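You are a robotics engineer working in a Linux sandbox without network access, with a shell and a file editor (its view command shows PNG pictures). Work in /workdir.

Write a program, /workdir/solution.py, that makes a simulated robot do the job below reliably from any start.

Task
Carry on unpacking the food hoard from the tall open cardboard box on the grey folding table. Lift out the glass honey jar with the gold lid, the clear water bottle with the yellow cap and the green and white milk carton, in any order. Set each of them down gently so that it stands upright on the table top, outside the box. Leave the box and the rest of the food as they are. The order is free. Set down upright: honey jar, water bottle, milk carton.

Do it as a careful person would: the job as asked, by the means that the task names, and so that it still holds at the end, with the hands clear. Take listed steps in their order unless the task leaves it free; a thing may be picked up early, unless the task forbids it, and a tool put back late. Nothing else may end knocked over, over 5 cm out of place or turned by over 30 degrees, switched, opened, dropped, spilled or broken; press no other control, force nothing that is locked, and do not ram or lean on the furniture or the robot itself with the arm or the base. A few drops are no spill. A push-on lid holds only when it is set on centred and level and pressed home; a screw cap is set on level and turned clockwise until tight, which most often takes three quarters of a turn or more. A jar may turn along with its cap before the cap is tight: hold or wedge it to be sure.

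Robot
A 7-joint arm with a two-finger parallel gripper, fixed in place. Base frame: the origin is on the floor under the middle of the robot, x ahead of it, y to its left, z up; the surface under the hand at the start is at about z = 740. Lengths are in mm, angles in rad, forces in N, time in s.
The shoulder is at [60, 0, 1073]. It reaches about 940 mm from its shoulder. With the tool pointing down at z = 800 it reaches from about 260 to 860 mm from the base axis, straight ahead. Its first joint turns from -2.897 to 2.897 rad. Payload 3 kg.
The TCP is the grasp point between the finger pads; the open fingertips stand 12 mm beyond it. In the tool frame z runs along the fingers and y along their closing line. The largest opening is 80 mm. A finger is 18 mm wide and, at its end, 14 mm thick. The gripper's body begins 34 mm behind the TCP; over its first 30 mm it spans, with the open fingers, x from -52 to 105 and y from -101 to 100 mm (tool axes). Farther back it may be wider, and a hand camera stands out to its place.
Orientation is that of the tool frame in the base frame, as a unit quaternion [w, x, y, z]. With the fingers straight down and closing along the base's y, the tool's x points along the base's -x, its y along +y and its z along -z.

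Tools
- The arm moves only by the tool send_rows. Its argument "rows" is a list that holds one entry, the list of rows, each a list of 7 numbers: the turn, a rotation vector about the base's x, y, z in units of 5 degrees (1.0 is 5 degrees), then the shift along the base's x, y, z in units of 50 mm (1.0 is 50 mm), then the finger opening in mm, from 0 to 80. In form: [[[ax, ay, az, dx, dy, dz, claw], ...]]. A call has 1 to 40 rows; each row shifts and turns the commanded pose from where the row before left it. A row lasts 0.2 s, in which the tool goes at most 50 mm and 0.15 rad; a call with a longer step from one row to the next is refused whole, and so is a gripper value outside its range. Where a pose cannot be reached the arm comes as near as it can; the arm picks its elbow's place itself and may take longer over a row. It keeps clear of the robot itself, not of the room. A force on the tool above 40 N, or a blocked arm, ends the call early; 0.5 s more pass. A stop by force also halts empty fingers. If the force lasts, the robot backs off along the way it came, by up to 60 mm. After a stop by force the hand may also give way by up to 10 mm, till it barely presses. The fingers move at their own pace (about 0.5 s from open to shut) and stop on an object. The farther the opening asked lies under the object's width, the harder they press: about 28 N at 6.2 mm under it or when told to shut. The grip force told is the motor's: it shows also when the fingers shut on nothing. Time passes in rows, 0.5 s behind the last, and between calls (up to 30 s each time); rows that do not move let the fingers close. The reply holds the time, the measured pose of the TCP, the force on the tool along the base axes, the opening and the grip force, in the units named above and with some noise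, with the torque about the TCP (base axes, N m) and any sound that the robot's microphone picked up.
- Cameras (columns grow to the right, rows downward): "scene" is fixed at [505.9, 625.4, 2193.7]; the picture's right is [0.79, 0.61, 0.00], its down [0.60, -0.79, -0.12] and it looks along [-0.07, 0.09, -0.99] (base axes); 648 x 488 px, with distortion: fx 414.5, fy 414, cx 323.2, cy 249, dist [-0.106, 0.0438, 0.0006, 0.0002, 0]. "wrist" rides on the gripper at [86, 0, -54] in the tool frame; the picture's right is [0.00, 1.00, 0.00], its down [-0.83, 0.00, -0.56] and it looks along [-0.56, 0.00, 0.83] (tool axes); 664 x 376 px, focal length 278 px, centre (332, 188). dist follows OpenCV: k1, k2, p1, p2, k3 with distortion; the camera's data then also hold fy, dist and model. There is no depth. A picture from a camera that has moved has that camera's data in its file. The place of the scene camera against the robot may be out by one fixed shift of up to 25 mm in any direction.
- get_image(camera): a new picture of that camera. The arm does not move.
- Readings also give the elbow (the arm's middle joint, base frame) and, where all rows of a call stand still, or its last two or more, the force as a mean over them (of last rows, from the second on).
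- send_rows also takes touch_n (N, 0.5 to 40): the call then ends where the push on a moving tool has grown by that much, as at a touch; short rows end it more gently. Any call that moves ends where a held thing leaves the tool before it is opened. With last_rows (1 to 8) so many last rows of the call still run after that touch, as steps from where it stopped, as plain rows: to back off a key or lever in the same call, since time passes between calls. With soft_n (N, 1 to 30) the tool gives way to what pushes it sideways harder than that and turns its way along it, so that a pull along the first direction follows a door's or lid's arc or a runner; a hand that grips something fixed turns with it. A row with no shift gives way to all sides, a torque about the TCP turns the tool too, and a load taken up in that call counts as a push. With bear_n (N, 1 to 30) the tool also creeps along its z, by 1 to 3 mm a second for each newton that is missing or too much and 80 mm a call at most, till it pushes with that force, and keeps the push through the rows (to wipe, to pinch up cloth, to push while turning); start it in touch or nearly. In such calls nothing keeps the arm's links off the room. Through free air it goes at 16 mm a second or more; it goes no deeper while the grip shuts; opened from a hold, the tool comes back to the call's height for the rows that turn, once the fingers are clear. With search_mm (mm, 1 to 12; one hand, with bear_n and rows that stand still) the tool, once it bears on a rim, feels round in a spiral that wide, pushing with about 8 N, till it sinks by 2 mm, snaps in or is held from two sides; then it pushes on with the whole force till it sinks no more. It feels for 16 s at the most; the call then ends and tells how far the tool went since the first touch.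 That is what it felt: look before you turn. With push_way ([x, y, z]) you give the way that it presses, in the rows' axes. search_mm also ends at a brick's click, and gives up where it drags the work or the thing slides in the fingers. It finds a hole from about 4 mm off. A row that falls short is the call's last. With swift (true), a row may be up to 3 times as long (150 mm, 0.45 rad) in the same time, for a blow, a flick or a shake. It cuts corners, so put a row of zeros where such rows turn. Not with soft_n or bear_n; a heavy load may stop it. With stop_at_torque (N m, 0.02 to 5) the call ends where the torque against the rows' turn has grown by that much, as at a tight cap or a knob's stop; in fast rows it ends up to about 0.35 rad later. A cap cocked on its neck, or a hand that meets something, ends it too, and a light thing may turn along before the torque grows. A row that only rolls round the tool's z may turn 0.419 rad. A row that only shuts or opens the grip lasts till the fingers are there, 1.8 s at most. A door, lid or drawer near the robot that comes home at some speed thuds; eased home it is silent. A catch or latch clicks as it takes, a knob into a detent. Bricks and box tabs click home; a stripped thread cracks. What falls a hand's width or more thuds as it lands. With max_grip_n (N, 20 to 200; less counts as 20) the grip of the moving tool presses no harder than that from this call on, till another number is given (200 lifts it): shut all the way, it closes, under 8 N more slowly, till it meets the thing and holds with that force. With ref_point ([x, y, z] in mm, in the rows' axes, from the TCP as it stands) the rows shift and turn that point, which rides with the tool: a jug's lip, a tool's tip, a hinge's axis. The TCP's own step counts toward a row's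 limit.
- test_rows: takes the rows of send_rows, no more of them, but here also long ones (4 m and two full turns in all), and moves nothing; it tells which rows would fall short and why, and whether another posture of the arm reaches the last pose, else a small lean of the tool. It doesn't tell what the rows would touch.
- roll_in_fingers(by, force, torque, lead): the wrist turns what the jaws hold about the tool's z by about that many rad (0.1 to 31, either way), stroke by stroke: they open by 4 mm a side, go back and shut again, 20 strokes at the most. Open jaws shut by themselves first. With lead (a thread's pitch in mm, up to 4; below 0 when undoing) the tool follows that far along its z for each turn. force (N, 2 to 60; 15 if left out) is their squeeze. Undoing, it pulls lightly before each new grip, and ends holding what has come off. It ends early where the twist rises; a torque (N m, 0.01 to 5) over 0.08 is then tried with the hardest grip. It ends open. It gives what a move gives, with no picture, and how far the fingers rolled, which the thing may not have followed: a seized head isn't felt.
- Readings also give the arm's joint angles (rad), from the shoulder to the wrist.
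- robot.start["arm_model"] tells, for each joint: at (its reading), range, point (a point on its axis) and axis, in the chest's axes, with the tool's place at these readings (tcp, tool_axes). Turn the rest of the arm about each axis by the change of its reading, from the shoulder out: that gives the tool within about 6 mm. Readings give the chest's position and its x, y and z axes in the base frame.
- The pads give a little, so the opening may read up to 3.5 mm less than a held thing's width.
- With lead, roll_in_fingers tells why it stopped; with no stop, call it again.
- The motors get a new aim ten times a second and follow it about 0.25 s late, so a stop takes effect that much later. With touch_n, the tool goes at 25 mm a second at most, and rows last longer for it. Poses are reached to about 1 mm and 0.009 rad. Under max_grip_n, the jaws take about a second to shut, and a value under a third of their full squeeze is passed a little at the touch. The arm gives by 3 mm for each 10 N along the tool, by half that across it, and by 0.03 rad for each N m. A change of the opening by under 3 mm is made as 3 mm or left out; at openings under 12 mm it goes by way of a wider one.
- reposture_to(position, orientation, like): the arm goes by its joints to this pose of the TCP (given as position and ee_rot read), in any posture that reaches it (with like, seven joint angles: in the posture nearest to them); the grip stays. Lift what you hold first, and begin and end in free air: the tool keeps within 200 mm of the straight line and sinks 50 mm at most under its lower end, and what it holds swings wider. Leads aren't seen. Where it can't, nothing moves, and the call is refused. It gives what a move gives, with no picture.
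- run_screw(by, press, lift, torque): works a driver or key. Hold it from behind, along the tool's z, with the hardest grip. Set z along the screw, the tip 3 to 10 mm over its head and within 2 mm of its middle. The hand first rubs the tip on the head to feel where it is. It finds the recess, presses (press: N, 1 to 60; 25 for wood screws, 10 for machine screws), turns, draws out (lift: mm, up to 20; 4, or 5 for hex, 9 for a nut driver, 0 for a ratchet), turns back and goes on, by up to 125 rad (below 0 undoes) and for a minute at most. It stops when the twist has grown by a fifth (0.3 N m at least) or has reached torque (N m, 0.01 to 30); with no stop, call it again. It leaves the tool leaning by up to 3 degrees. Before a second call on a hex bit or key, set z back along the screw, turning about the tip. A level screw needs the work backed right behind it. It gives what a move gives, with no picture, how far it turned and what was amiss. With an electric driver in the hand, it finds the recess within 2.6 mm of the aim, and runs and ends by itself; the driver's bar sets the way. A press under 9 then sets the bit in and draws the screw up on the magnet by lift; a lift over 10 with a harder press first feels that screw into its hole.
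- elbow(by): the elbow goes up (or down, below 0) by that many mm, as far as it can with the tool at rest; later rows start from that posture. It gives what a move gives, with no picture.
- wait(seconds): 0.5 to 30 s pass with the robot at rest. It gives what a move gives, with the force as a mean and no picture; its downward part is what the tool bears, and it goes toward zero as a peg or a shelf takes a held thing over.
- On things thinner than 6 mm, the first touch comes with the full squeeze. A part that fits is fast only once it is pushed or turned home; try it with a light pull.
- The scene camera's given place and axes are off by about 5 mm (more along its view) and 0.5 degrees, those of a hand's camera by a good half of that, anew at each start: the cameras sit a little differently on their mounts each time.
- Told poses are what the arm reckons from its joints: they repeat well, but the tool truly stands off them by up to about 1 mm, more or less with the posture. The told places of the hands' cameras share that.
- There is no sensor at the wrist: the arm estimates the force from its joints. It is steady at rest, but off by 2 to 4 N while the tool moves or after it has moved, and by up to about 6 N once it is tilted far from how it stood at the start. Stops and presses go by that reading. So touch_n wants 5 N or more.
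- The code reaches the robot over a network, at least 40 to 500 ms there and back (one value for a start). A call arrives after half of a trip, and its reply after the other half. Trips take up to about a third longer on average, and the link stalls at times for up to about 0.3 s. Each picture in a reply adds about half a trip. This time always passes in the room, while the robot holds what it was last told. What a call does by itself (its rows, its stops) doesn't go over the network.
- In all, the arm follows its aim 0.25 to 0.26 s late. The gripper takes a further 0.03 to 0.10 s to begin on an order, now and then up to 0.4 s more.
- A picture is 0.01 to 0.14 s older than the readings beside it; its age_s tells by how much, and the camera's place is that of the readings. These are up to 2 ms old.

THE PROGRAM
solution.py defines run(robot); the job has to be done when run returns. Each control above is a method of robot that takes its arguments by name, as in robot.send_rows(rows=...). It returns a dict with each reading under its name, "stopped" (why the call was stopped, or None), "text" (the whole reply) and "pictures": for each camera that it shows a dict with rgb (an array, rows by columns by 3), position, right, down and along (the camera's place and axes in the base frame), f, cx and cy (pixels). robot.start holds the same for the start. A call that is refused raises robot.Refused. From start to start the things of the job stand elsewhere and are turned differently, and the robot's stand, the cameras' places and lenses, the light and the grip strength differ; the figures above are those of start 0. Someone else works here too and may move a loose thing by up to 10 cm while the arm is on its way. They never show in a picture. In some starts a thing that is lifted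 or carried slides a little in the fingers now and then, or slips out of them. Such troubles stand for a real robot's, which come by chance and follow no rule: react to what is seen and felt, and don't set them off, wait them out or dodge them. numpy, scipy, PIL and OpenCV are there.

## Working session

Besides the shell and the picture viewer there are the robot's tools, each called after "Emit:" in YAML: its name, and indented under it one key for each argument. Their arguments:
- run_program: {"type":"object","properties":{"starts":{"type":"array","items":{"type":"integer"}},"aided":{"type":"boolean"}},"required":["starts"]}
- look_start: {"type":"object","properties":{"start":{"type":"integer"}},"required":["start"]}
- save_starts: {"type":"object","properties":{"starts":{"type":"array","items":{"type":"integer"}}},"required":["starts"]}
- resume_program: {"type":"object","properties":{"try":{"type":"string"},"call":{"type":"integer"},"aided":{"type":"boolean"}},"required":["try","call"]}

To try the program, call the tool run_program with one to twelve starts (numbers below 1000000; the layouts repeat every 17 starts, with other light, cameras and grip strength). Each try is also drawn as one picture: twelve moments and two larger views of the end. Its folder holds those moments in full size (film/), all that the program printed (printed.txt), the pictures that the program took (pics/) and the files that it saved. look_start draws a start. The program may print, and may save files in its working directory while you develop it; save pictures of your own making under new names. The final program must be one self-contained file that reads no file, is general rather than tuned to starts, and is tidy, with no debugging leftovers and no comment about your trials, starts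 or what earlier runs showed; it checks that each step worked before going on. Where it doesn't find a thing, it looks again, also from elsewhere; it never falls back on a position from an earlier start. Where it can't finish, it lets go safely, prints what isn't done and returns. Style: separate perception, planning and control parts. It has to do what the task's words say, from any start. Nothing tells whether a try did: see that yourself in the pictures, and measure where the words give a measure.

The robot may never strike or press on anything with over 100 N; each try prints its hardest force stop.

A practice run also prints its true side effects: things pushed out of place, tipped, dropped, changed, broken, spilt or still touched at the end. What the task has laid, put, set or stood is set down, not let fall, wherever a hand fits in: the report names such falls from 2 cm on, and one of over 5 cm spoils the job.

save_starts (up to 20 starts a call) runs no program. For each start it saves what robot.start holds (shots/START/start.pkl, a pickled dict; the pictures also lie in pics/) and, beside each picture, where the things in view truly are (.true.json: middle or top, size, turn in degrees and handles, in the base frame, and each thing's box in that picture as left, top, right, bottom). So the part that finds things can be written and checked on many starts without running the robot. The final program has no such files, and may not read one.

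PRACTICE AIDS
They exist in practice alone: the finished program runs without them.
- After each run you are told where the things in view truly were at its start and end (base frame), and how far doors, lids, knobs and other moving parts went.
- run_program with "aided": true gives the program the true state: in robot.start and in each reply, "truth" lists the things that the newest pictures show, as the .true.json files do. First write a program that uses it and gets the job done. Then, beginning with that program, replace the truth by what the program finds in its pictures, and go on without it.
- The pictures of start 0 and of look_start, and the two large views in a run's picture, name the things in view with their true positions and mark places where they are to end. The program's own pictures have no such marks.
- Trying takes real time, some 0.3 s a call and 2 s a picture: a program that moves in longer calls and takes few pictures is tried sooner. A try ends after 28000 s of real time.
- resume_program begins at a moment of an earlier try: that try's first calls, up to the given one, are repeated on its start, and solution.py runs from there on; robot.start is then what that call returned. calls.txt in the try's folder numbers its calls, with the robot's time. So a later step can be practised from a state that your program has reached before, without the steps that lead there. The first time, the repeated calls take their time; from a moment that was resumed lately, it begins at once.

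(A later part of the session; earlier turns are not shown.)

```bash
cd /workdir; cat dev/src/30_hand.py dev/src/40_main.py
```

```text
# ======================================================================================
# Control
# ======================================================================================

class Hand:
    """Moves the gripper along poses and keeps the last reading."""

    ROW_TURN, ROW_SHIFT, ROW_TIME, MOST_ROWS = np.radians(5.0), 50.0, 0.2, 40
    MOST_MISS = 8.0
    LIGHT_SQUEEZE = 2.4  # an opening this far under a thing's width bears it, but lets it turn
    SWEEP = 330.0        # a turn by one rad takes as long as a shift by this much

    def __init__(self, robot, arm):
        self.robot, self.arm = robot, arm
        self.reading = robot.start
        self.claw = FULL_OPENING
        self._aim, self._aim_turn = self.position, self.rotation

    @property
    def position(self):
        return np.array(self.reading["position"], float)

    @property
    def rotation(self):
        w, x, y, z = self.reading["ee_rot"]
        return Rotation.from_quat([x, y, z, w])

    @property
    def opening(self):
        return self.reading["opening"]

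    @property
    def is_holding(self):
        return self.claw == 0 and self.opening > 12.0

    @property
    def pose(self):
        """The commanded pose, with the heading counted the way the last joint is wound."""
        x, y, z = self._aim_turn.as_matrix().T
        wound = self.arm.bearing(self._aim) - np.pi - self.reading["joint angles"][6]
        heading = wound + wrap(np.arctan2(y[0], -y[1]) - wound)
        return np.array([*self._aim, heading, np.arctan2(x[2], -z[2])])

    def _rows(self, poses):
        turns = Rotation.concatenate([self._aim_turn, Rotation.from_matrix(tool_axes(poses))])
        shifts = np.diff(np.vstack([self._aim, poses[:, :3]]), axis=0)
        steps = (turns[1:] * turns[:-1].inv()).as_rotvec()
        return np.column_stack([steps / self.ROW_TURN, shifts / self.ROW_SHIFT, np.full(len(poses), self.claw)]).tolist()

    def _timed(self, waypoints, speed):
        """One pose a row along the waypoints, easing in and out."""
        points = np.array([self.pose, *waypoints])
        legs = np.diff(points, axis=0)
        lengths = np.maximum(np.linalg.norm(legs[:, :3], axis=1), self.SWEEP * np.linalg.norm(legs[:, 3:], axis=1))
        marks = np.concatenate([[0.0], np.cumsum(lengths + 1e-6)])
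        count = int(np.ceil(marks[-1] / (speed * self.ROW_TIME))) + 2
        pace = np.minimum(np.minimum(np.arange(1, count + 1), np.arange(count, 0, -1)), 3.0) if count > 4 else np.ones(count)
        along = marks[-1] * np.cumsum(pace) / pace.sum()
        return np.column_stack([np.interp(along, marks, column) for column in points.T])

    def move(self, *waypoints, speed=200.0, touch=None):
        """Goes through the waypoints; returns why it stopped early, or None."""
        poses = self._timed(waypoints, speed)
        options = {"touch_n": touch} if touch else {}
        while len(poses):
            part, poses = poses[:self.MOST_ROWS], poses[self.MOST_ROWS:]
            self.reading = self.robot.send_rows(rows=[self._rows(part)], **options)
            stopped, misses = self.reading["stopped"], np.linalg.norm(part[:, :3] - self.position, axis=1)
            if not stopped and misses[-1] < self.MOST_MISS:
                self._aim, self._aim_turn = part[-1, :3], Rotation.from_matrix(tool_axes(part[-1]))
                self._follow_reading()
                continue
            self._aim, self._aim_turn = self.position, self.rotation
            has_only_slid = stopped and "left the tool" in stopped and self.is_holding
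            if not has_only_slid:
                return stopped or "the arm fell short"
            poses = self._timed([*part[min(np.argmin(misses) + 1, len(part) - 1):], *poses], speed)
        return None

    def can_follow(self, waypoints):
        """Whether the arm would get through the waypoints without meeting its limits or the robot's body."""
        return "would fall short" not in self.robot.test_rows(rows=[self._rows(np.array(waypoints))])

    def repose(self, pose):
        """Goes to a pose by the joints, ending with the elbow straight up; returns whether it got there."""
        orientation = np.roll(Rotation.from_matrix(tool_axes(pose)).as_quat(), 1)
        try:
            self.reading = self.robot.reposture_to(position=pose[:3].tolist(), orientation=orientation.tolist(),
                                                   like=self.arm.joints(pose).tolist())
        except self.robot.Refused:
            return False
        self._aim, self._aim_turn = self.position, self.rotation
        return not self.reading["stopped"]

    def _follow_reading(self):
        """Lets the reckoned aim drift toward the readings, so that errors do not add up."""
        self._aim = self._aim + 0.4 * (self.position - self._aim)
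        self._aim_turn = Rotation.from_rotvec(0.4 * (self.rotation * self._aim_turn.inv()).as_rotvec()) * self._aim_turn

    def shut(self):
        self.claw = 0.0
        self.reading = self.robot.send_rows(rows=[[[0, 0, 0, 0, 0, 0, self.claw]] * 3])

    def slacken(self):
        """Eases the grip for a moment, so that the held thing swings plumb."""
        self.reading = self.robot.send_rows(rows=[[[0, 0, 0, 0, 0, 0, self.opening - self.LIGHT_SQUEEZE]] * 10])
        self.shut()

    def release(self, opening):
        """Opens by small steps with pauses, so that a held thing settles between the fingers."""
        steps = [min(self.opening + slack, opening) for slack in (4.0, 7.5, 11.0, 17.0, 28.0)] if self.is_holding else []
        self.claw = opening
        self.reading = self.robot.send_rows(rows=[[[0, 0, 0, 0, 0, 0, claw] for claw in (*steps, opening) for _ in range(4)]])

    def picture(self, camera):
        return self.robot.get_image(camera=camera)["pictures"][camera]


@dataclass(frozen=True)
class Scene:
    box: Box
    table: TableMap
    things: list         # the things of the job that are in sight, in the box or on the table
    clutter: list

    def others(self, thing):
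        return [other for other in self.things if other.kind is not thing.kind] + self.clutter


class Surveyor:
    """Takes the cameras round and tells where the box, the things and the free table are."""

    HIGH, LOW = TABLE_Z + 640.0, TABLE_Z + 540.0      # heights of the hand's camera
    CLEAR_Z = TABLE_Z + 450.0                         # the empty hand is above everything from here on
    LEAST_MATCH = 0.45

    def __init__(self, hand):
        self.hand, self.camera, self.viewpoints = hand, WristCamera(), ViewPlanner(hand.arm)
        self.box, self.table = None, None
        self.room_views, self.table_spots = [], []
        self.found = {}          # for each kind, the thing as the newest survey shows it
        self.last_known = {}     # for each kind, the thing as it was last seen or held
        self.fell_from = {}      # for each kind that has slipped out of the fingers, the thing as it stood before

    def view(self):
        """A view of the hand's camera from where it is."""
        sight = (self.hand.picture("wrist"), self.hand.position, self.hand.rotation, self.hand.opening)
        if self.hand.claw == FULL_OPENING:
            self.camera.calibrate(*sight)
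        return self.camera.view(*sight)

    def _swing_by_joints(self, goal):
        return all(self.hand.repose(pose) for pose in self.viewpoints.swing(self.hand.pose, goal, 1.0))

    def _leave_post(self):
        """Takes the arm away from the post: straight forward, or over its top if the forearm lies behind it."""
        hand = self.hand
        way = self.viewpoints.away_from_post(hand.pose)
        if hand.can_follow(way):
            hand.move(*way)
        else:
            for pose in self.viewpoints.over_the_post():
                hand.repose(pose)

    def _go_to(self, goal):
        """Takes the open hand up and round to a pose, by the joints where that can be done."""
        hand = self.hand
        if hand.pose[2] < self.CLEAR_Z - 10.0 or hand.claw != FULL_OPENING:
            hand.claw = FULL_OPENING
            hand.move(hand.arm.above(hand.pose, self.CLEAR_Z)[0] if hand.pose[2] < self.CLEAR_Z else hand.pose)
        if self.viewpoints.is_near_post(hand.pose) or not self._swing_by_joints(goal):
            self._leave_post()
            if not self._swing_by_joints(goal):
                hand.move(*self.viewpoints.swing(hand.pose, goal, 0.15))

    def _look(self, spot, height):
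        self._go_to(self.viewpoints.pose_over(spot, height))
        return self.view()

    def _nearest_first(self, spots):
        bearings = [self.hand.arm.bearing(spot) for spot in spots]
        here = self.hand.arm.bearing(self.hand.position)
        order = np.argsort(bearings)
        return [spots[index] for index in (order if len(spots) == 0 or here < np.mean(bearings) else order[::-1])]

    def _box_guesses(self):
        """Rough places of the box: the last one, then from the room's camera, then from a sweep of the hand."""
        if self.box is not None:
            yield self.box
        shoulder = self.hand.arm.shoulder
        bearing = self.hand.arm.bearing(self.hand.position)
        for turn in (0.0, 0.9, -0.9, 1.8, -1.8):
            if turn:
                view = self._look(shoulder + 600.0 * heading_vector(np.clip(bearing + turn, *self.hand.arm.BEARINGS)), self.HIGH)
                box, match = match_box(view, Grid(view.position, 450.0, 8.0))
                if match > self.LEAST_MATCH:
                    yield box
            self.room_views.append(View(self.hand.picture("scene")))
            box, match = match_box(self.room_views[-1], Grid(shoulder, 1100.0, 12.0))
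            if match > self.LEAST_MATCH:
                yield box

    def _box_views(self, box, sideways=0.0):
        out, side = heading_vector([box.lid_heading, box.lid_heading + np.pi / 2])
        spots = [box.centre + along * side + sideways * out for along in (-90.0, 90.0)]
        return [self._look(spot, self.LOW) for spot in self._nearest_first(spots)]

    def _survey_box(self):
        """Finds the box; returns views into it, or None."""
        for guess in self._box_guesses():
            overview = self._look(guess.centre + 50.0 * heading_vector(guess.lid_heading), self.HIGH)
            rough, match = match_box(overview, Grid(guess.centre, 400.0, 8.0))
            if match > self.LEAST_MATCH:
                views = [overview, *self._box_views(rough)]
                box = refine_box(rough, views)
                if box is not None:
                    self.box = box
                    return views
        return None

    def _table_views(self, spots, height):
        views = [self._look(spot, height) for spot in self._nearest_first(spots)]
        for view in views:
            view.hide(self.box.corners(0.0))
        return views

    def _survey_table(self):
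        """Views of all the table within reach; the first time, chooses where to take them from."""
        if self.table_spots:
            return self._table_views(self.table_spots, self.HIGH)
        self.room_views.append(View(self.hand.picture("scene")))
        self.table_spots = self.viewpoints.table_spots(TableMap(self.room_views))
        views = self._table_views(self.table_spots, self.HIGH)
        side_spot = self.viewpoints.side_spot(find_lamp(views + self.room_views[:1]), self.box)
        if side_spot is not None:
            self.table_spots.append(side_spot)
            views += self._table_views([side_spot], self.HIGH)
        return views

    def _unclaimed(self, kind, views):
        """The views without the things already found whose tops could be taken for this one's."""
        return [view.without(thing for thing in self.found.values() if thing.kind.is_round == kind.is_round) for view in views]

    def _in_place(self, kind, views):
        """The thing, if it stands on the table where it was last had."""
        last = self.last_known.get(kind)
        return None if last is None or last.lies or self.box.holds(last.top) else fit_standing(last, views, 0.7)

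    def _in_box(self, kind, views):
        tops = self.box.centre[2] + np.arange(-30.0, 70.0, 8.0)
        thing = find_thing(kind, self._unclaimed(kind, views), Grid(self.box.centre, 200.0, 3.0), tops)
        if thing is None or not self.box.holds(thing.top):
            return None
        to_seat = (self.fell_from.get(kind, thing).top - thing.top)[:2]
        if kind.is_round and np.linalg.norm(to_seat) > kind.radius:
            return replace(thing, yaw=np.arctan2(to_seat[1], to_seat[0]), leans=True)
        return thing

    def _on_table(self, kind, views, grid):
        views = self._unclaimed(kind, views)
        thing = find_thing(kind, views, grid, [TABLE_Z + kind.height])
        return (thing and fit_standing(thing, views, LEAST_SUPPORT)) or find_lying(kind, views, grid)

    def _astray(self, kind, views):
        """Seeks a thing all over the table, and looks from close by there and where it was last had."""
        for guess in (self._on_table(kind, views, Grid(self.box.centre, 900.0, 5.0)), self.last_known.get(kind)):
            if guess is not None and not self.box.holds(guess.top):
                middle = guess.corners(0.0).mean(0)
                aside = 50.0 * heading_vector(self.hand.arm.bearing(middle) + np.pi / 2)
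                thing = self._on_table(kind, self._table_views([middle - aside, middle + aside], self.LOW), Grid(middle, 330.0, 3.0))
                if thing is not None:
                    return thing
        return None

    def _find_things(self, table_views, box_views):
        """Seeks each thing where it is expected, then elsewhere on the table, then in the box from other sides."""
        self.found = {}
        for search in (lambda kind: self._in_place(kind, table_views),
                       lambda kind: self._in_box(kind, box_views),
                       lambda kind: self._astray(kind, table_views),
                       lambda kind: self._in_box(kind, self._box_views(self.box, -50.0) + self._box_views(self.box, 50.0))):
            for kind in KINDS:
                thing = self.found.get(kind) or search(kind)
                if thing is not None:
                    self.found[kind] = self.last_known[kind] = thing
        return [self.found[kind] for kind in KINDS if kind in self.found]

    def survey(self):
        """The scene as it is now, or None if the box is not found."""
        if self.box is None and self._survey_box() is None:
            return None
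        table_views = self._survey_table()
        box_views = self._survey_box()
        if box_views is None:
            return None
        things = self._find_things(table_views, box_views)
        self.table = TableMap(table_views, [thing for thing in things if not self.box.holds(thing.top)], self.table)
        return Scene(self.box, self.table, things, find_lamp(table_views + self.room_views[:1]))

    def still_there(self, thing):
        """Whether the hand's camera, from where it is, sees an upright thing in its place."""
        seen, support = FINDERS[thing.kind].refine(thing, [self.view()], (4.0, 2.0, 1.5), z_stiffness=0.7)
        return support > 0.3 and np.linalg.norm(seen.top - thing.top) < 6.0


class Unpacker:
    """Looks, plans and moves one thing, round by round, until all stand on the table."""

    MOST_ROUNDS, MOST_EASINGS, MOST_MISSES = 14, 3, 4
    GRIP_TOUCH, TABLE_TOUCH, LIFT_TOUCH = 6.0, 7.0, 16.0
    MOST_SLIDE = 32.0    # a touch this far above the table is no longer the table

    def __init__(self, robot):
        arm = ArmModel(robot.start)
        self.hand = Hand(robot, arm)
        self.surveyor, self.planner = Surveyor(self.hand), TransferPlanner(arm)
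        self.easings = 0
        self.set_down = set()    # kinds that the hand has stood on the table; one that fell there does not count
        self.done = set()        # those of them that were then seen upright
        self.misses = Counter()  # for each kind, the tries that came to nothing

    def unpack(self):
        idle_rounds = 0
        for rounds_left in range(self.MOST_ROUNDS, -1, -1):
            scene = self.surveyor.survey()
            transfer = None if scene is None else self._next_transfer(scene)
            idle_rounds = idle_rounds + 1 if transfer is None else 0
            if len(self.done) == len(KINDS) or idle_rounds == 2 or rounds_left == 0:
                return
            if transfer is not None:
                self._handle(transfer, scene)

    def _next_transfer(self, scene):
        """Notes what is done; returns the transfer to make next, or None."""
        self.done = self.set_down & {thing.kind for thing in scene.things if not (thing.lies or scene.box.holds(thing.top))}
        settled = self.done | {kind for kind in KINDS if self.misses[kind] >= self.MOST_MISSES}
        waiting = [thing for thing in scene.things if thing.kind not in settled]
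        fixed = [thing for thing in scene.things if thing.kind in settled] + scene.clutter
        may_ease = self.easings < self.MOST_EASINGS
        return next(iter(self.planner.sequence(waiting, scene.box, fixed, scene.table, may_ease)), None) if waiting else None

    def _handle(self, transfer, scene):
        planned, shift = transfer.easing or (transfer.grasp, None)
        grasp, kind = self._take(planned, scene.box), planned.thing.kind
        if grasp is None:
            print(f"The {kind.name} was not gripped; looking again.")
            self.misses[kind] += 1
        elif shift is not None:
            self.easings += 1
            self._ease(grasp, shift)
        elif self._lift(grasp, transfer.route[0]) and self._deliver(grasp, transfer, scene):
            self.set_down.add(kind)
        elif self.hand.is_holding:
            print(f"The {kind.name} did not get to its place; putting it back.")
            self.misses[kind] += 1
            self.hand.move(shifted(grasp.pose, (self.hand.pose[2] - grasp.pose[2]) * UP), speed=100)
            self._lower(grasp.pose)
        else:
            print(f"The {kind.name} slipped out of the fingers; looking for it.")
            self.surveyor.fell_from.setdefault(kind, grasp.thing)
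            self.surveyor.last_known[kind] = grasp.carried_to(self.hand.pose)
        self._let_go(planned.opening if scene.box.holds(self.hand.position) else FULL_OPENING)

    def _take(self, grasp, box):
        """Comes down on the thing and shuts the fingers; returns the grasp as it came out, or None."""
        hand = self.hand
        hand.claw = grasp.opening
        if hand.move(*self.planner.grasping.approach(grasp.pose, box)):
            return None
        if not (grasp.thing.is_askew or self.surveyor.still_there(grasp.thing)):
            return None
        if hand.move(shifted(grasp.pose, 48.0 * UP), speed=100):
            return None
        if hand.move(grasp.pose, speed=14, touch=self.GRIP_TOUCH):
            hand.move(shifted(hand.pose, 1.0 * UP))
        kind = grasp.thing.kind
        if hand.position[2] - grasp.pose[2] + grasp.shortfall > kind.grip_depths[0] - kind.grip_depths[1] + 2.0:
            return None
        hand.shut()
        return replace(grasp, pose=hand.pose) if -14.0 < hand.opening - kind.grip_width < 1.0 else None

    def _ease(self, grasp, shift):
        """Sets the thing a little off the wall, so that a finger fits in beside it."""
        raised = shifted(grasp.pose, 6.0 * UP)
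        if not self.hand.move(raised, speed=20, touch=self.LIFT_TOUCH):
            self.hand.move(shifted(raised, shift), speed=15, touch=self.GRIP_TOUCH)
        self.hand.move(shifted(self.hand.pose, (grasp.pose[2] - self.hand.pose[2]) * UP), speed=10, touch=self.TABLE_TOUCH)

    def _lift(self, grasp, lifted):
        hand = self.hand
        stopped = (hand.move(shifted(grasp.pose, 12.0 * UP), speed=25, touch=self.LIFT_TOUCH)
                   or hand.move(lifted, speed=50 if grasp.thing.lies else 100))
        if not stopped and hand.is_holding and grasp.thing.is_askew:
            hand.slacken()
        return not stopped and hand.is_holding

    def _deliver(self, grasp, transfer, scene):
        """Carries the lifted thing to its place, or to another one if that is not free, and lowers it."""
        start, others = transfer.route[0], scene.others(grasp.thing)

        def transfers():
            yield transfer
            places, gaps = self.planner.places(grasp, start, scene.box, scene.table)
            apart = np.linalg.norm(places[:, :2] - transfer.place[:2], axis=1) > self.planner.ELSEWHERE
            yield from itertools.islice(self.planner.transfers(grasp, start, places[apart], gaps[apart], scene.box, others), 2)

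        for option in transfers():
            place = np.array([*option.place[:2], TABLE_Z + grasp.hang, *option.place[3:]])
            stopped = self.hand.move(*option.route[1:], speed=150)
            if not stopped and self._lower(place) and self.hand.position[2] - place[2] < self.MOST_SLIDE:
                self.surveyor.last_known[grasp.thing.kind] = grasp.carried_to(place)
                return True
            if not self.hand.is_holding:
                return False
            height = option.route[1][2]
            self.hand.move(self.hand.arm.above(self.hand.pose, height)[0], option.route[1], start, speed=120)
        return False

    def _lower(self, pose):
        """Lowers the held thing until something bears it; returns whether that came about."""
        hand = self.hand
        for _ in range(5):
            before = hand.position[2]
            hand.move(shifted(pose, -15.0 * UP), speed=12, touch=self.TABLE_TOUCH)
            if not hand.is_holding:
                return False
            if hand.position[2] < pose[2] + 4.0 or hand.position[2] > before - 1.5:
                return True
        return False

    def _let_go(self, opening):
        """Opens the fingers and takes them up off the thing."""
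        self.hand.release(opening)
        self.hand.move(shifted(self.hand.pose, HOVER * UP), speed=100)

    def finish(self):
        """Sets down what the hand may still hold, and says what is not done."""
        if self.hand.is_holding:
            self._lower(np.array([*self.hand.pose[:2], TABLE_Z + 70.0, *self.hand.pose[3:]]))
            self._let_go(FULL_OPENING)
        missing = [kind.name for kind in KINDS if kind not in self.done]
        if missing:
            print("Not done: not seen upright on the table: " + ", ".join(missing) + ".")
        else:
            print("Done: the honey jar, the water bottle and the milk carton stand on the table.")


def run(robot):
    unpacker = Unpacker(robot)
    try:
        unpacker.unpack()
    except robot.Refused as refusal:
        print(f"The robot refused a move: {refusal}")
    unpacker.finish()
```

```bash
cd /workdir; cat dev/devtail.py dev/build.sh dev/brief.sh; nproc; free -g
```

```text
# ---- development only ----
import json, pickle, time as _time, traceback, sys as _sys
_NAMES = {'honey jar': 'jar', 'water bottle': 'bot', 'long life milk carton': 'car'}
class _Spy:
    def __init__(s, robot):
        s._r = robot; s.start = {**pickle.load(open('/workdir/shots/0/start.pkl', 'rb')), **robot.start} if 'arm_model' not in robot.start else robot.start; s.Refused = robot.Refused; s.log = []; s.joints = []; s.cfg = json.load(open('/workdir/dev/drop.json')); s.rng = np.random.default_rng(int(abs(robot.start['position'][0]) * 10)); s.drops = list(s.rng.permutation(s.cfg['kinds'])[:s.cfg['n']]); s.kind = None; s.last = robot.start; s.f = open('log.txt', 'w'); s.n = 0
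    def say(s, *a): s.f.write(' '.join(str(x) for x in a) + '\n'); s.f.flush()
    def _who(s):
        f = _sys._getframe(2); out = []
        while f:
            if f.f_code.co_name.startswith('_') and f.f_code.co_name not in ('_look',) or f.f_code.co_name in ('still_there', 'finish'): out.append(f.f_code.co_name)
            if f.f_code.co_name in ('unpack', 'run'): break
            f = f.f_back
        return '/'.join(o.strip('_') for o in out[::-1] if o != '_handle')
    def _note(s, kind, r, who):
        s.n += 1
        if kind != 'pic': s.last = r; s.joints.append((s.n, who, r['joint angles'], r['position'], r['elbow']))
        if 'survey' in who or 'views' in who or 'find_things' in who:
            if not r.get('stopped'): return
        rel = ''
        for t in r.get('truth', []) or []:
            if t['name'] in _NAMES and 'position' in r and np.linalg.norm(np.array(t['centre'][:2]) - r['position'][:2]) < 40:
                rel += ' %s rel %s foot %d tilt %s' % (_NAMES[t['name']], np.round(np.array(t['centre']) - r['position']).astype(int), t['foot_top_z'][0], t['tilt'])
        snd = [l for l in r.get('text', '').split('\n') if 'sound' in l.lower() or 'heard' in l.lower()]
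        if kind != 'pic': s.say(' ', s.n, who, kind, 't%.0f' % r['time_s'], r['position'], 'o', r['opening'], 'g', r['gripper_force'], 'F', r['wrist_force'], 'q3 %.1f' % r['joint angles'][2], rel, (r.get('stopped') or '')[:70], *snd)
    def send_rows(s, **k):
        who = s._who()
        mode = s.cfg.get('mode', 'carry'); rows = k['rows'][0]; forced = None
        if s.kind in s.drops:
            a = s.rng.uniform(0, 6.283); d = np.array([np.cos(a), np.sin(a), 0])
            if mode == 'carry' and who == 'deliver' and len(rows) > 8: i = int(len(rows) * s.rng.uniform(*s.cfg['part'])); forced = rows[:i] + [rows[i][:6] + [80]]
            if mode == 'lift' and who == 'lift' and sum(r[5] for r in rows) > 1: off = s.rng.uniform(*s.cfg['offset']) / 50 if 'jar' in s.kind else 0.12; forced = [[0, 0, 0, 0, 0, 0.36, 0]] * 4 + [[0, 0, 0, *(d * off / 2), 0]] * 2 + [[0] * 7] * 2
            if mode == 'tip' and who == 'deliver/lower': forced = [[0, 0, 0, 0, 0, 0.2, 0]] * 2 + [[*(d * 1.0), 0, 0, 0, 0]] * (11 if 'jar' in s.kind else 6) + [[0] * 7] * 2
        if forced:
            s.drops.remove(s.kind)
            r = s._r.send_rows(rows=[np.array(forced + [[0] * 6 + [80]] * 4 + [[0] * 7] * 4, float).tolist()]); r['stopped'] = 'FORCED: the held thing left the tool'
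            if mode == 'tip': r = s._r.send_rows(rows=[[[0, 0, 0, 0, 0, 0.6, 0]] * 4 + [[*(-d).tolist(), 0, 0, 0, 0]] * (11 if 'jar' in s.kind else 6)]); r['stopped'] = 'FORCED: the held thing left the tool'
        else: r = s._r.send_rows(**k)
        s._note('rows', r, who); return r
    def reposture_to(s, **k):
        try: r = s._r.reposture_to(**k)
        except s.Refused as e: s.say('REFUSED', e); raise
        s._note('repose', r, s._who()); return r
    def wait(s, **k): r = s._r.wait(**k); s._note('wait', r, s._who()); return r
    def get_image(s, camera):
        r = s._r.get_image(camera=camera); who = s._who(); s._note('pic', r, who)
        pic = dict(r['pictures'][camera]); pic['rgb'] = cv2.imencode('.png', pic['rgb'])[1]
        s.log.append(dict(tag=who, n=s.n, cam=camera, pic=pic, truth=r.get('truth'), position=s.last['position'], ee_rot=s.last['ee_rot'], opening=s.last['opening'], joints=s.last['joint angles']))
        return r
    def __getattr__(s, n): return getattr(s._r, n)
_run = run
def run(robot):
    np.set_printoptions(suppress=True, precision=1, linewidth=200)
    spy = _Spy(robot); known = {}
    survey, handle, there = Surveyor.survey, Unpacker._handle, Surveyor.still_there
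    def _survey(self):
        sc = survey(self)
        for e in spy.log:
            for t in e['truth'] or []: known[t['name']] = t
        def err(t):
            k = known.get({JAR: 'honey jar', BOTTLE: 'water bottle', CARTON: 'long life milk carton'}[t.kind])
            if t.lies: return '%s LIES %s yaw %d' % (t.kind.name.split()[1][:3], t.top if k is None else t.top + t.kind.height / 2 * heading_vector(t.yaw) - k['centre'], np.degrees(t.yaw))
            return ('%s LEANS %s' if t.leans else '%s %s') % (t.kind.name.split()[1][:3], t.top if k is None else t.top - [*k['centre'][:2], k['foot_top_z'][0] + t.kind.height])
        spy.say('SURVEY t%.0f' % spy.last['time_s'], None if sc is None else ('in', [err(t) for t in sc.things if sc.box.holds(t.top)], 'out', [err(t) for t in sc.things if not sc.box.holds(t.top)], len(self.table_spots), 'lamp', len(sc.clutter)))
        return sc
    def _handle(self, T, sc):
        g = T.easing[0] if T.easing else T.grasp; spy.kind = g.thing.kind.name
        spy.say('HANDLE' + ('-EASE' if T.easing else ''), g.thing.kind.name, g.pose[:3], 'h', round(np.degrees(g.pose[3] - self.hand.arm.bearing(g.pose))), 'lean', round(np.degrees(g.pose[4])), 'open', g.opening, 'short', g.shortfall, 'rim', g.stops_at_rim, 'place', T.place[:3], 'merit', round(T.merit))
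        return handle(self, T, sc)
    def still_there(self, thing):
        ok = there(self, thing)
        if not ok: spy.say('  NOT THERE')
        return ok
    Surveyor.survey, Unpacker._handle, Surveyor.still_there = _survey, _handle, still_there
    try: _run(spy)
    except Exception: spy.say(traceback.format_exc()); raise
    finally:
        Surveyor.survey, Unpacker._handle, Surveyor.still_there = survey, handle, there
        spy.say('END t', spy.last['time_s']); pickle.dump(spy.log, open('log.pkl', 'wb')); pickle.dump(spy.joints, open('joints.pkl', 'wb'))
#!/bin/bash
cd /workdir
cat dev/src/*.py > solution.py
[ "$1" = dev ] && cat dev/devtail.py >> solution.py
python -m py_compile solution.py && python -m pyflakes solution.py 2>/dev/null; wc -l solution.py; rm -rf __pycache__
#!/bin/bash
# condensed logs
for d in "$@"; do echo "== $d"; grep -E "^SURVEY|^HANDLE|NOT THERE|left the tool|heard|fell short|REFUSED|Traceback|Error|blocked|above 40|END" $d/log.txt | sed -E 's/stopped in row [0-9]+: //; s/; the commanded pose is//' | cut -c1-190; done
2
               total        used        free      shared  buff/cache   available
Mem:               3           0           3           0           0           3
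Swap:              0           0           0
```

```bash
cd /workdir; dev/build.sh; tail -5 solution.py
```

```text
1505 solution.py
    try:
        unpacker.unpack()
    except robot.Refused as refusal:
        print(f"The robot refused a move: {refusal}")
    unpacker.finish()
```

Emit:
run_program:
  starts: [300,301,302,308]

```text
start 300: the program ran to its end; ended at 227 s after 115 calls; force stops 0; side effects: none; picture: runs/034_start300/film.png
truly, at the start (base frame, mm): honey jar middle [494.0, 511.0, 1011.0], turned -135.0 degrees; folding table top [590.0, 810.0, 740.0], turned -135.0 degrees; water bottle middle [590.0, 443.0, 960.0], turned -135.0 degrees; long life milk carton middle [611.0, 366.0, 955.0], turned -135.0 degrees; tuck flap middle [382.0, 311.0, 1047.0], turned to 3.0 degrees (shut 0.0, open 90.0); cardboard box lid middle [439.0, 357.0, 1029.0], turned to 180.1 degrees (shut 0.0, open 180.0); lid middle [611.0, 366.0, 1054.0], turned -135.0 degrees; lid middle [590.0, 443.0, 1063.0], turned -135.0 degrees
truly, at the end (base frame, mm): honey jar middle [159.0, 559.0, 788.0], turned -154.0 degrees; folding table top [590.0, 810.0, 740.0], turned -135.0 degrees; water bottle middle [199.0, 722.0, 846.0], turned -142.0 degrees; long life milk carton middle [359.0, 722.0, 841.0], turned -157.0 degrees; cardboard box lid middle [439.0, 357.0, 1028.0], turned to 180.3 degrees (shut 0.0, open 180.0); tuck flap middle [382.0, 311.0, 1047.0], turned to 3.0 degrees (shut 0.0, open 90.0); locking tongue middle [614.0, 522.0, 1017.0], turned to -6.0 degrees (shut 0.0, open 60.0); locking tab middle [605.0, 513.0, 1001.0], turned to -0.0 degrees (shut 0.0, open 90.0); can of kidney beans middle [497.0, 516.0,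 908.0], turned -25.0 degrees; tall cardboard box middle [543.0, 454.0, 885.0], turned -135.0 degrees; lid middle [359.0, 722.0, 941.0], turned -157.0 degrees; trail meal pouch middle [530.0, 467.0, 838.0], turned -135.0 degrees; can of kidney beans middle [497.0, 517.0, 798.0], turned -95.0 degrees; can of tomatoes middle [590.0, 443.0, 798.0], turned -135.0 degrees; lid middle [199.0, 722.0, 950.0], turned -142.0 degrees; can of tomatoes middle [611.0, 366.0, 798.0], turned -135.0 degrees
truly, parts that move: tuck flap turns from 0 (shut) to 90 (open) degrees: 3 at the start, 3 to 3 on the way, 3 at the end; cardboard box lid turns from 0 (shut) to 180 (open) degrees: 180.1 at the start, 180.1 to 180.3 on the way, 180.3 at the end; locking tongue turns from 0 (shut) to 60 (open) degrees: -6 at the start, -6 to -6 on the way, -6 at the end; locking tab turns from 0 (shut) to 90 (open) degrees: -0 at the start, -0 to -0 on the way, -0 at the end
Done: the honey jar, the water bottle and the milk carton stand on the table.

start 301: the program ran to its end; ended at 261 s after 126 calls; force stops 0; side effects: none; picture: runs/034_start301/film.png
truly, at the start (base frame, mm): honey jar middle [655.0, 91.0, 1011.0], turned 180.0 degrees; folding table top [890.0, 155.0, 740.0], turned 180.0 degrees; water bottle middle [675.0, -26.0, 960.0], turned 180.0 degrees; long life milk carton middle [635.0, -95.0, 955.0], turned 180.0 degrees; tuck flap middle [435.0, 28.0, 1047.0], turned to 3.0 degrees (shut 0.0, open 90.0); cardboard box lid middle [508.0, 21.0, 1029.0], turned to 180.1 degrees (shut 0.0, open 180.0); lid middle [635.0, -95.0, 1054.0], turned 180.0 degrees; lid middle [675.0, -26.0, 1063.0], turned 180.0 degrees
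truly, at the end (base frame, mm): honey jar middle [682.0, 401.0, 788.0], turned -171.0 degrees; folding table top [890.0, 155.0, 740.0], turned 180.0 degrees; water bottle middle [781.0, 300.0, 846.0], turned -153.0 degrees; long life milk carton middle [500.0, 401.0, 841.0], turned 178.0 degrees; cardboard box lid middle [508.0, 21.0, 1028.0], turned to 180.7 degrees (shut 0.0, open 180.0); locking tongue middle [748.0, 14.0, 1017.0], turned to -6.0 degrees (shut 0.0, open 60.0); locking tab middle [736.0, 14.0, 1001.0], turned to -0.1 degrees (shut 0.0, open 90.0); tuck flap middle [435.0, 28.0, 1046.0], turned to 3.0 degrees (shut 0.0, open 90.0); can of kidney beans middle [662.0, 92.0, 908.0], turned -70.0 degrees; tall cardboard box middle [650.0, 16.0, 885.0], turned 180.0 degrees; trail meal pouch middle [650.0, 34.0, 838.0], turned 180.0 degrees; can of tomatoes middle [635.0, -95.0, 798.0], turned 180.0 degrees; can of tomatoes middle [675.0, -26.0, 798.0], turned 180.0 degrees; can of kidney beans middle [662.0, 92.0, 798.0], turned -140.0 degrees
truly, parts that move: tuck flap turns from 0 (shut) to 90 (open) degrees: 3 at the start, 3 to 3 on the way, 3 at the end; cardboard box lid turns from 0 (shut) to 180 (open) degrees: 180.1 at the start, 180.1 to 180.7 on the way, 180.7 at the end; locking tongue turns from 0 (shut) to 60 (open) degrees: -6 at the start, -6 to -6 on the way, -6 at the end; locking tab turns from 0 (shut) to 90 (open) degrees: -0 at the start, -0.1 to -0 on the way, -0.1 at the end
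Done: the honey jar, the water bottle and the milk carton stand on the table.

start 302: the program ran to its end; ended at 230 s after 115 calls; force stops 0; side effects: none; picture: runs/034_start302/film.png
truly, at the start (base frame, mm): honey jar middle [501.0, 448.0, 1011.0], turned -135.0 degrees; folding table top [590.0, 739.0, 740.0], turned -135.0 degrees; water bottle middle [598.0, 380.0, 960.0], turned -135.0 degrees; long life milk carton middle [619.0, 303.0, 955.0], turned -135.0 degrees; tuck flap middle [390.0, 248.0, 1047.0], turned to 3.0 degrees (shut 0.0, open 90.0); cardboard box lid middle [447.0, 295.0, 1029.0], turned to 180.1 degrees (shut 0.0, open 180.0); lid middle [619.0, 303.0, 1054.0], turned -135.0 degrees; lid middle [598.0, 380.0, 1063.0], turned -135.0 degrees; lid middle [501.0, 448.0, 1056.0], turned -135.0 degrees; locking tab middle [613.0, 450.0, 1001.0], turned to -0.0 degrees (shut 0.0, open 90.0); locking tongue middle [622.0, 459.0, 1017.0], turned to -6.0 degrees (shut 0.0, open 60.0); can of kidney beans middle [505.0, 453.0, 908.0], turned -25.0 degrees
truly, at the end (base frame, mm): honey jar middle [202.0, 521.0, 788.0], turned -151.0 degrees; folding table top [590.0, 739.0, 740.0], turned -135.0 degrees; water bottle middle [382.0, 680.0, 846.0], turned -145.0 degrees; long life milk carton middle [242.0, 721.0, 841.0], turned -149.0 degrees; cardboard box lid middle [447.0, 295.0, 1028.0], turned to 180.3 degrees (shut 0.0, open 180.0); tuck flap middle [390.0, 248.0, 1047.0], turned to 3.0 degrees (shut 0.0, open 90.0); locking tongue middle [622.0, 459.0, 1017.0], turned to -6.0 degrees (shut 0.0, open 60.0); locking tab middle [613.0, 450.0, 1001.0], turned to -0.0 degrees (shut 0.0, open 90.0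); can of kidney beans middle [505.0, 453.0, 908.0], turned -25.0 degrees; tall cardboard box middle [551.0, 391.0, 885.0], turned -135.0 degrees; lid middle [382.0, 680.0, 950.0], turned -145.0 degrees; trail meal pouch middle [538.0, 404.0, 838.0], turned -135.0 degrees; can of kidney beans middle [505.0, 454.0, 798.0], turned -95.0 degrees; can of tomatoes middle [598.0, 380.0, 798.0], turned -135.0 degrees; lid middle [242.0, 721.0, 941.0], turned -149.0 degrees; can of tomatoes middle [619.0, 303.0, 798.0], turned -135.0 degrees
truly, parts that move: tuck flap turns from 0 (shut) to 90 (open) degrees: 3 at the start, 3 to 3 on the way, 3 at the end; cardboard box lid turns from 0 (shut) to 180 (open) degrees: 180.1 at the start, 180.1 to 180.3 on the way, 180.3 at the end; locking tab turns from 0 (shut) to 90 (open) degrees: -0 at the start, -0 to -0 on the way, -0 at the end; locking tongue turns from 0 (shut) to 60 (open) degrees: -6 at the start, -6 to -6 on the way, -6 at the end
Done: the honey jar, the water bottle and the milk carton stand on the table.

start 308: the program ran to its end; ended at 271 s after 123 calls; force stops 0; side effects: none; picture: runs/034_start308/film.png
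truly, at the start (base frame, mm): honey jar middle [-12.0, 737.0, 1011.0], turned -90.0 degrees; folding table top [-155.0, 890.0, 740.0], turned -90.0 degrees; water bottle middle [105.0, 757.0, 960.0], turned -90.0 degrees; long life milk carton middle [173.0, 717.0, 955.0], turned -90.0 degrees; tuck flap middle [51.0, 517.0, 1047.0], turned to 3.0 degrees (shut 0.0, open 90.0); cardboard box lid middle [58.0, 590.0, 1029.0], turned to 180.1 degrees (shut 0.0, open 180.0); lid middle [-12.0, 737.0, 1056.0], turned -90.0 degrees; lid middle [105.0, 757.0, 1063.0], turned -90.0 degrees; lid middle [173.0, 717.0, 1054.0], turned -90.0 degrees; can of kidney beans middle [-13.0, 743.0, 908.0], turned 20.0 degrees; locking tab middle [65.0, 818.0, 1001.0], turned to -0.0 degrees (shut 0.0, open 90.0); locking tongue middle [65.0, 830.0, 1017.0], turned to -6.0 degrees (shut 0.0, open 60.0)
truly, at the end (base frame, mm): honey jar middle [-400.0, 582.0, 788.0], turned -87.0 degrees; folding table top [-155.0, 890.0, 740.0], turned -90.0 degrees; water bottle middle [-341.0, 745.0, 846.0], turned -57.0 degrees; long life milk carton middle [-200.0, 463.0, 841.0], turned -106.0 degrees; cardboard box lid middle [58.0, 590.0, 1028.0], turned to 180.5 degrees (shut 0.0, open 180.0); locking tongue middle [65.0, 830.0, 1017.0], turned to -6.0 degrees (shut 0.0, open 60.0); locking tab middle [65.0, 818.0, 1001.0], turned to -0.1 degrees (shut 0.0, open 90.0); tuck flap middle [51.0, 517.0, 1046.0], turned to 3.0 degrees (shut 0.0, open 90.0); can of kidney beans middle [-13.0, 743.0, 908.0], turned 20.0 degrees; tall cardboard box middle [63.0, 732.0, 885.0], turned -90.0 degrees; trail meal pouch middle [45.0, 732.0, 838.0], turned -90.0 degrees; can of tomatoes middle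 [173.0, 717.0, 798.0], turned -90.0 degrees; can of tomatoes middle [104.0, 757.0, 798.0], turned -90.0 degrees; can of kidney beans middle [-13.0, 744.0, 798.0], turned -50.0 degrees
truly, parts that move: tuck flap turns from 0 (shut) to 90 (open) degrees: 3 at the start, 3 to 3 on the way, 3 at the end; cardboard box lid turns from 0 (shut) to 180 (open) degrees: 180.1 at the start, 180.1 to 180.5 on the way, 180.5 at the end; locking tab turns from 0 (shut) to 90 (open) degrees: -0 at the start, -0.1 to -0 on the way, -0.1 at the end; locking tongue turns from 0 (shut) to 60 (open) degrees: -6 at the start, -6 to -6 on the way, -6 at the end
Done: the honey jar, the water bottle and the milk carton stand on the table.
```

```bash
cd /workdir; cp solution.py dev/solution_v034.py; dev/build.sh dev; cat dev/drop.json
```

```text
1586 solution.py
{"kinds":["honey jar"],"n":1,"mode":"lift","offset":[25,45],"part":[0.4,0.8]}
```

Emit:
run_program:
  starts: [7,10,24,29]
  aided: true

```text
start 7: the program ran to its end; ended at 344 s after 147 calls; force stops 0; side effects: none; picture: runs/035_start7/film.png
truly, at the start (base frame, mm): honey jar middle [471.0, 597.0, 1011.0], turned -135.0 degrees; folding table top [590.0, 810.0, 740.0], turned -135.0 degrees; water bottle middle [568.0, 529.0, 960.0], turned -135.0 degrees; long life milk carton middle [588.0, 452.0, 955.0], turned -135.0 degrees; tuck flap middle [360.0, 397.0, 1047.0], turned to 3.0 degrees (shut 0.0, open 90.0); cardboard box lid middle [416.0, 444.0, 1029.0], turned to 180.1 degrees (shut 0.0, open 180.0); lid middle [471.0, 597.0, 1056.0], turned -135.0 degrees; lid middle [568.0, 529.0, 1063.0], turned -135.0 degrees; lid middle [588.0, 452.0, 1054.0], turned -135.0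 degrees
truly, at the end (base frame, mm): honey jar middle [122.0, 719.0, 788.0], turned -158.0 degrees; folding table top [590.0, 810.0, 740.0], turned -135.0 degrees; water bottle middle [221.0, 820.0, 846.0], turned -102.0 degrees; long life milk carton middle [281.0, 718.0, 841.0], turned -107.0 degrees; cardboard box lid middle [416.0, 444.0, 1027.0], turned to 181.1 degrees (shut 0.0, open 180.0); locking tongue middle [591.0, 608.0, 1017.0], turned to -6.0 degrees (shut 0.0, open 60.0); locking tab middle [582.0, 600.0, 1001.0], turned to -0.1 degrees (shut 0.0, open 90.0); tuck flap middle [359.0, 397.0, 1045.0], turned to 3.0 degrees (shut 0.0, open 90.0); can of kidney beans middle [474.0, 603.0, 908.0], turned -25.0 degrees; tall cardboard box middle [520.0, 540.0, 885.0], turned -135.0 degrees; trail meal pouch middle [507.0, 553.0, 838.0], turned -135.0 degrees; can of tomatoes middle [588.0, 452.0, 798.0], turned -135.0 degrees; can of tomatoes middle [568.0, 529.0, 798.0], turned -135.0 degrees; can of kidney beans middle [475.0, 603.0, 798.0], turned -95.0 degrees
truly, parts that move: tuck flap turns from 0 (shut) to 90 (open) degrees: 3 at the start, 3 to 3 on the way, 3 at the end; cardboard box lid turns from 0 (shut) to 180 (open) degrees: 180.1 at the start, 180.1 to 181.1 on the way, 181.1 at the end; locking tongue turns from 0 (shut) to 60 (open) degrees: -6 at the start, -6 to -6 on the way, -6 at the end; locking tab turns from 0 (shut) to 90 (open) degrees: -0 at the start, -0.1 to -0 on the way, -0.1 at the end
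The honey jar slipped out of the fingers; looking for it.
Done: the honey jar, the water bottle and the milk carton stand on the table.

start 10: the program ran to its end; ended at 267 s after 142 calls; force stops 0; side effects: none; picture: runs/035_start10/film.png
truly, at the start (base frame, mm): honey jar middle [655.0, 90.0, 1011.0], turned 180.0 degrees; folding table top [890.0, 155.0, 740.0], turned 180.0 degrees; water bottle middle [675.0, -27.0, 960.0], turned 180.0 degrees; long life milk carton middle [635.0, -96.0, 955.0], turned 180.0 degrees; tuck flap middle [435.0, 27.0, 1047.0], turned to 3.0 degrees (shut 0.0, open 90.0); cardboard box lid middle [508.0, 20.0, 1029.0], turned to 180.1 degrees (shut 0.0, open 180.0); lid middle [635.0, -96.0, 1054.0], turned 180.0 degrees; lid middle [675.0, -27.0, 1063.0], turned 180.0 degrees; lid middle [655.0, 90.0, 1056.0], turned 180.0 degrees; locking tab middle [736.0, 13.0, 1001.0], turned to -0.0 degrees (shut 0.0, open 90.0); locking tongue middle [748.0, 13.0, 1017.0], turned to -6.0 degrees (shut 0.0, open 60.0)
truly, at the end (base frame, mm): honey jar middle [670.0, 426.0, 788.0], turned -175.0 degrees; folding table top [890.0, 155.0, 740.0], turned 180.0 degrees; water bottle middle [779.0, 300.0, 846.0], turned -143.0 degrees; long life milk carton middle [479.0, 398.0, 841.0], turned 179.0 degrees; cardboard box lid middle [508.0, 20.0, 1028.0], turned to 180.5 degrees (shut 0.0, open 180.0); locking tongue middle [748.0, 13.0, 1017.0], turned to -6.0 degrees (shut 0.0, open 60.0); locking tab middle [736.0, 13.0, 1001.0], turned to -0.1 degrees (shut 0.0, open 90.0); tuck flap middle [435.0, 27.0, 1046.0], turned to 3.0 degrees (shut 0.0, open 90.0); can of kidney beans middle [662.0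, 91.0, 908.0], turned -70.0 degrees; tall cardboard box middle [650.0, 15.0, 885.0], turned 180.0 degrees; trail meal pouch middle [650.0, 33.0, 838.0], turned 180.0 degrees; can of tomatoes middle [635.0, -96.0, 798.0], turned 180.0 degrees; can of tomatoes middle [675.0, -27.0, 798.0], turned 180.0 degrees; can of kidney beans middle [662.0, 91.0, 798.0], turned -140.0 degrees
truly, parts that move: tuck flap turns from 0 (shut) to 90 (open) degrees: 3 at the start, 3 to 3 on the way, 3 at the end; cardboard box lid turns from 0 (shut) to 180 (open) degrees: 180.1 at the start, 180.1 to 180.5 on the way, 180.5 at the end; locking tab turns from 0 (shut) to 90 (open) degrees: -0 at the start, -0.1 to -0 on the way, -0.1 at the end; locking tongue turns from 0 (shut) to 60 (open) degrees: -6 at the start, -6 to -6 on the way, -6 at the end
The honey jar slipped out of the fingers; looking for it.
Done: the honey jar, the water bottle and the milk carton stand on the table.

start 24: the program ran to its end; ended at 290 s after 165 calls; force stops 0; side effects: honey tipped; honey was dropped, not set down; picture: runs/035_start24/film.png
truly, at the start (base frame, mm): honey jar middle [471.0, 597.0, 1011.0], turned -135.0 degrees; folding table top [590.0, 810.0, 740.0], turned -135.0 degrees; water bottle middle [568.0, 529.0, 960.0], turned -135.0 degrees; long life milk carton middle [588.0, 452.0, 955.0], turned -135.0 degrees; tuck flap middle [360.0, 397.0, 1047.0], turned to 3.0 degrees (shut 0.0, open 90.0); lid middle [588.0, 452.0, 1054.0], turned -135.0 degrees; cardboard box lid middle [416.0, 444.0, 1029.0], turned to 180.1 degrees (shut 0.0, open 180.0)
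truly, at the end (base frame, mm): honey jar middle [508.0, 501.0, 796.0], turned -49.0 degrees; folding table top [590.0, 810.0, 740.0], turned -135.0 degrees; water bottle middle [240.0, 803.0, 846.0], turned -106.0 degrees; long life milk carton middle [159.0, 660.0, 841.0], turned -143.0 degrees; cardboard box lid middle [416.0, 443.0, 1027.0], turned to 181.4 degrees (shut 0.0, open 180.0); tuck flap middle [359.0, 396.0, 1044.0], turned to 3.0 degrees (shut 0.0, open 90.0); locking tongue middle [591.0, 608.0, 1017.0], turned to -6.0 degrees (shut 0.0, open 60.0); locking tab middle [582.0, 599.0, 1001.0], turned to -0.1 degrees (shut 0.0, open 90.0); can of kidney beans middle [474.0, 607.0, 908.0], turned -24.0 degrees; tall cardboard box middle [520.0, 540.0, 885.0], turned -135.0 degrees; can of tomatoes middle [588.0, 452.0, 798.0], turned -135.0 degrees; trail meal pouch middle [495.0, 550.0, 828.0]; can of tomatoes middle [574.0, 530.0, 798.0], turned -136.0 degrees; can of kidney beans middle [474.0, 603.0, 798.0], turned -94.0 degrees
truly, parts that move: tuck flap turns from 0 (shut) to 90 (open) degrees: 3 at the start, 3 to 3 on the way, 3 at the end; cardboard box lid turns from 0 (shut) to 180 (open) degrees: 180.1 at the start, 180.1 to 181.4 on the way, 181.4 at the end; locking tongue turns from 0 (shut) to 60 (open) degrees: -6 at the start, -6 to -6 on the way, -6 at the end; locking tab turns from 0 (shut) to 90 (open) degrees: -0 at the start, -0.1 to -0 on the way, -0.1 at the end
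The honey jar slipped out of the fingers; looking for it.
Not done: not seen upright on the table: honey jar.

start 29: the program ran to its end; ended at 316 s after 141 calls; force stops 0; side effects: none; picture: runs/035_start29/film.png
truly, at the start (base frame, mm): honey jar middle [655.0, 91.0, 1011.0], turned 180.0 degrees; folding table top [890.0, 155.0, 740.0], turned 180.0 degrees; water bottle middle [675.0, -26.0, 960.0], turned 180.0 degrees; long life milk carton middle [635.0, -95.0, 955.0], turned 180.0 degrees; tuck flap middle [435.0, 28.0, 1047.0], turned to 3.0 degrees (shut 0.0, open 90.0); cardboard box lid middle [508.0, 21.0, 1029.0], turned to 180.1 degrees (shut 0.0, open 180.0); lid middle [635.0, -95.0, 1054.0], turned 180.0 degrees
truly, at the end (base frame, mm): honey jar middle [669.0, 418.0, 788.0], turned -175.0 degrees; folding table top [890.0, 155.0, 740.0], turned 180.0 degrees; water bottle middle [778.0, 300.0, 846.0], turned -155.0 degrees; long life milk carton middle [500.0, 399.0, 841.0], turned 177.0 degrees; lid middle [500.0, 399.0, 941.0], turned 177.0 degrees; tuck flap middle [435.0, 28.0, 1046.0], turned to 3.0 degrees (shut 0.0, open 90.0); lid middle [669.0, 418.0, 832.0], turned -175.0 degrees; cardboard box lid middle [508.0, 21.0, 1028.0], turned to 180.5 degrees (shut 0.0, open 180.0); lid middle [778.0, 300.0, 950.0], turned -155.0 degrees
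truly, parts that move: tuck flap turns from 0 (shut) to 90 (open) degrees: 3 at the start, 3 to 3 on the way, 3 at the end; cardboard box lid turns from 0 (shut) to 180 (open) degrees: 180.1 at the start, 180.1 to 180.5 on the way, 180.5 at the end; locking tongue turns from 0 (shut) to 60 (open) degrees: -6 at the start, -6 to -6 on the way, -6 at the end; locking tab turns from 0 (shut) to 90 (open) degrees: -0 at the start, -0.1 to -0 on the way, -0.1 at the end
The honey jar slipped out of the fingers; looking for it.
Done: the honey jar, the water bottle and the milk carton stand on the table.
```

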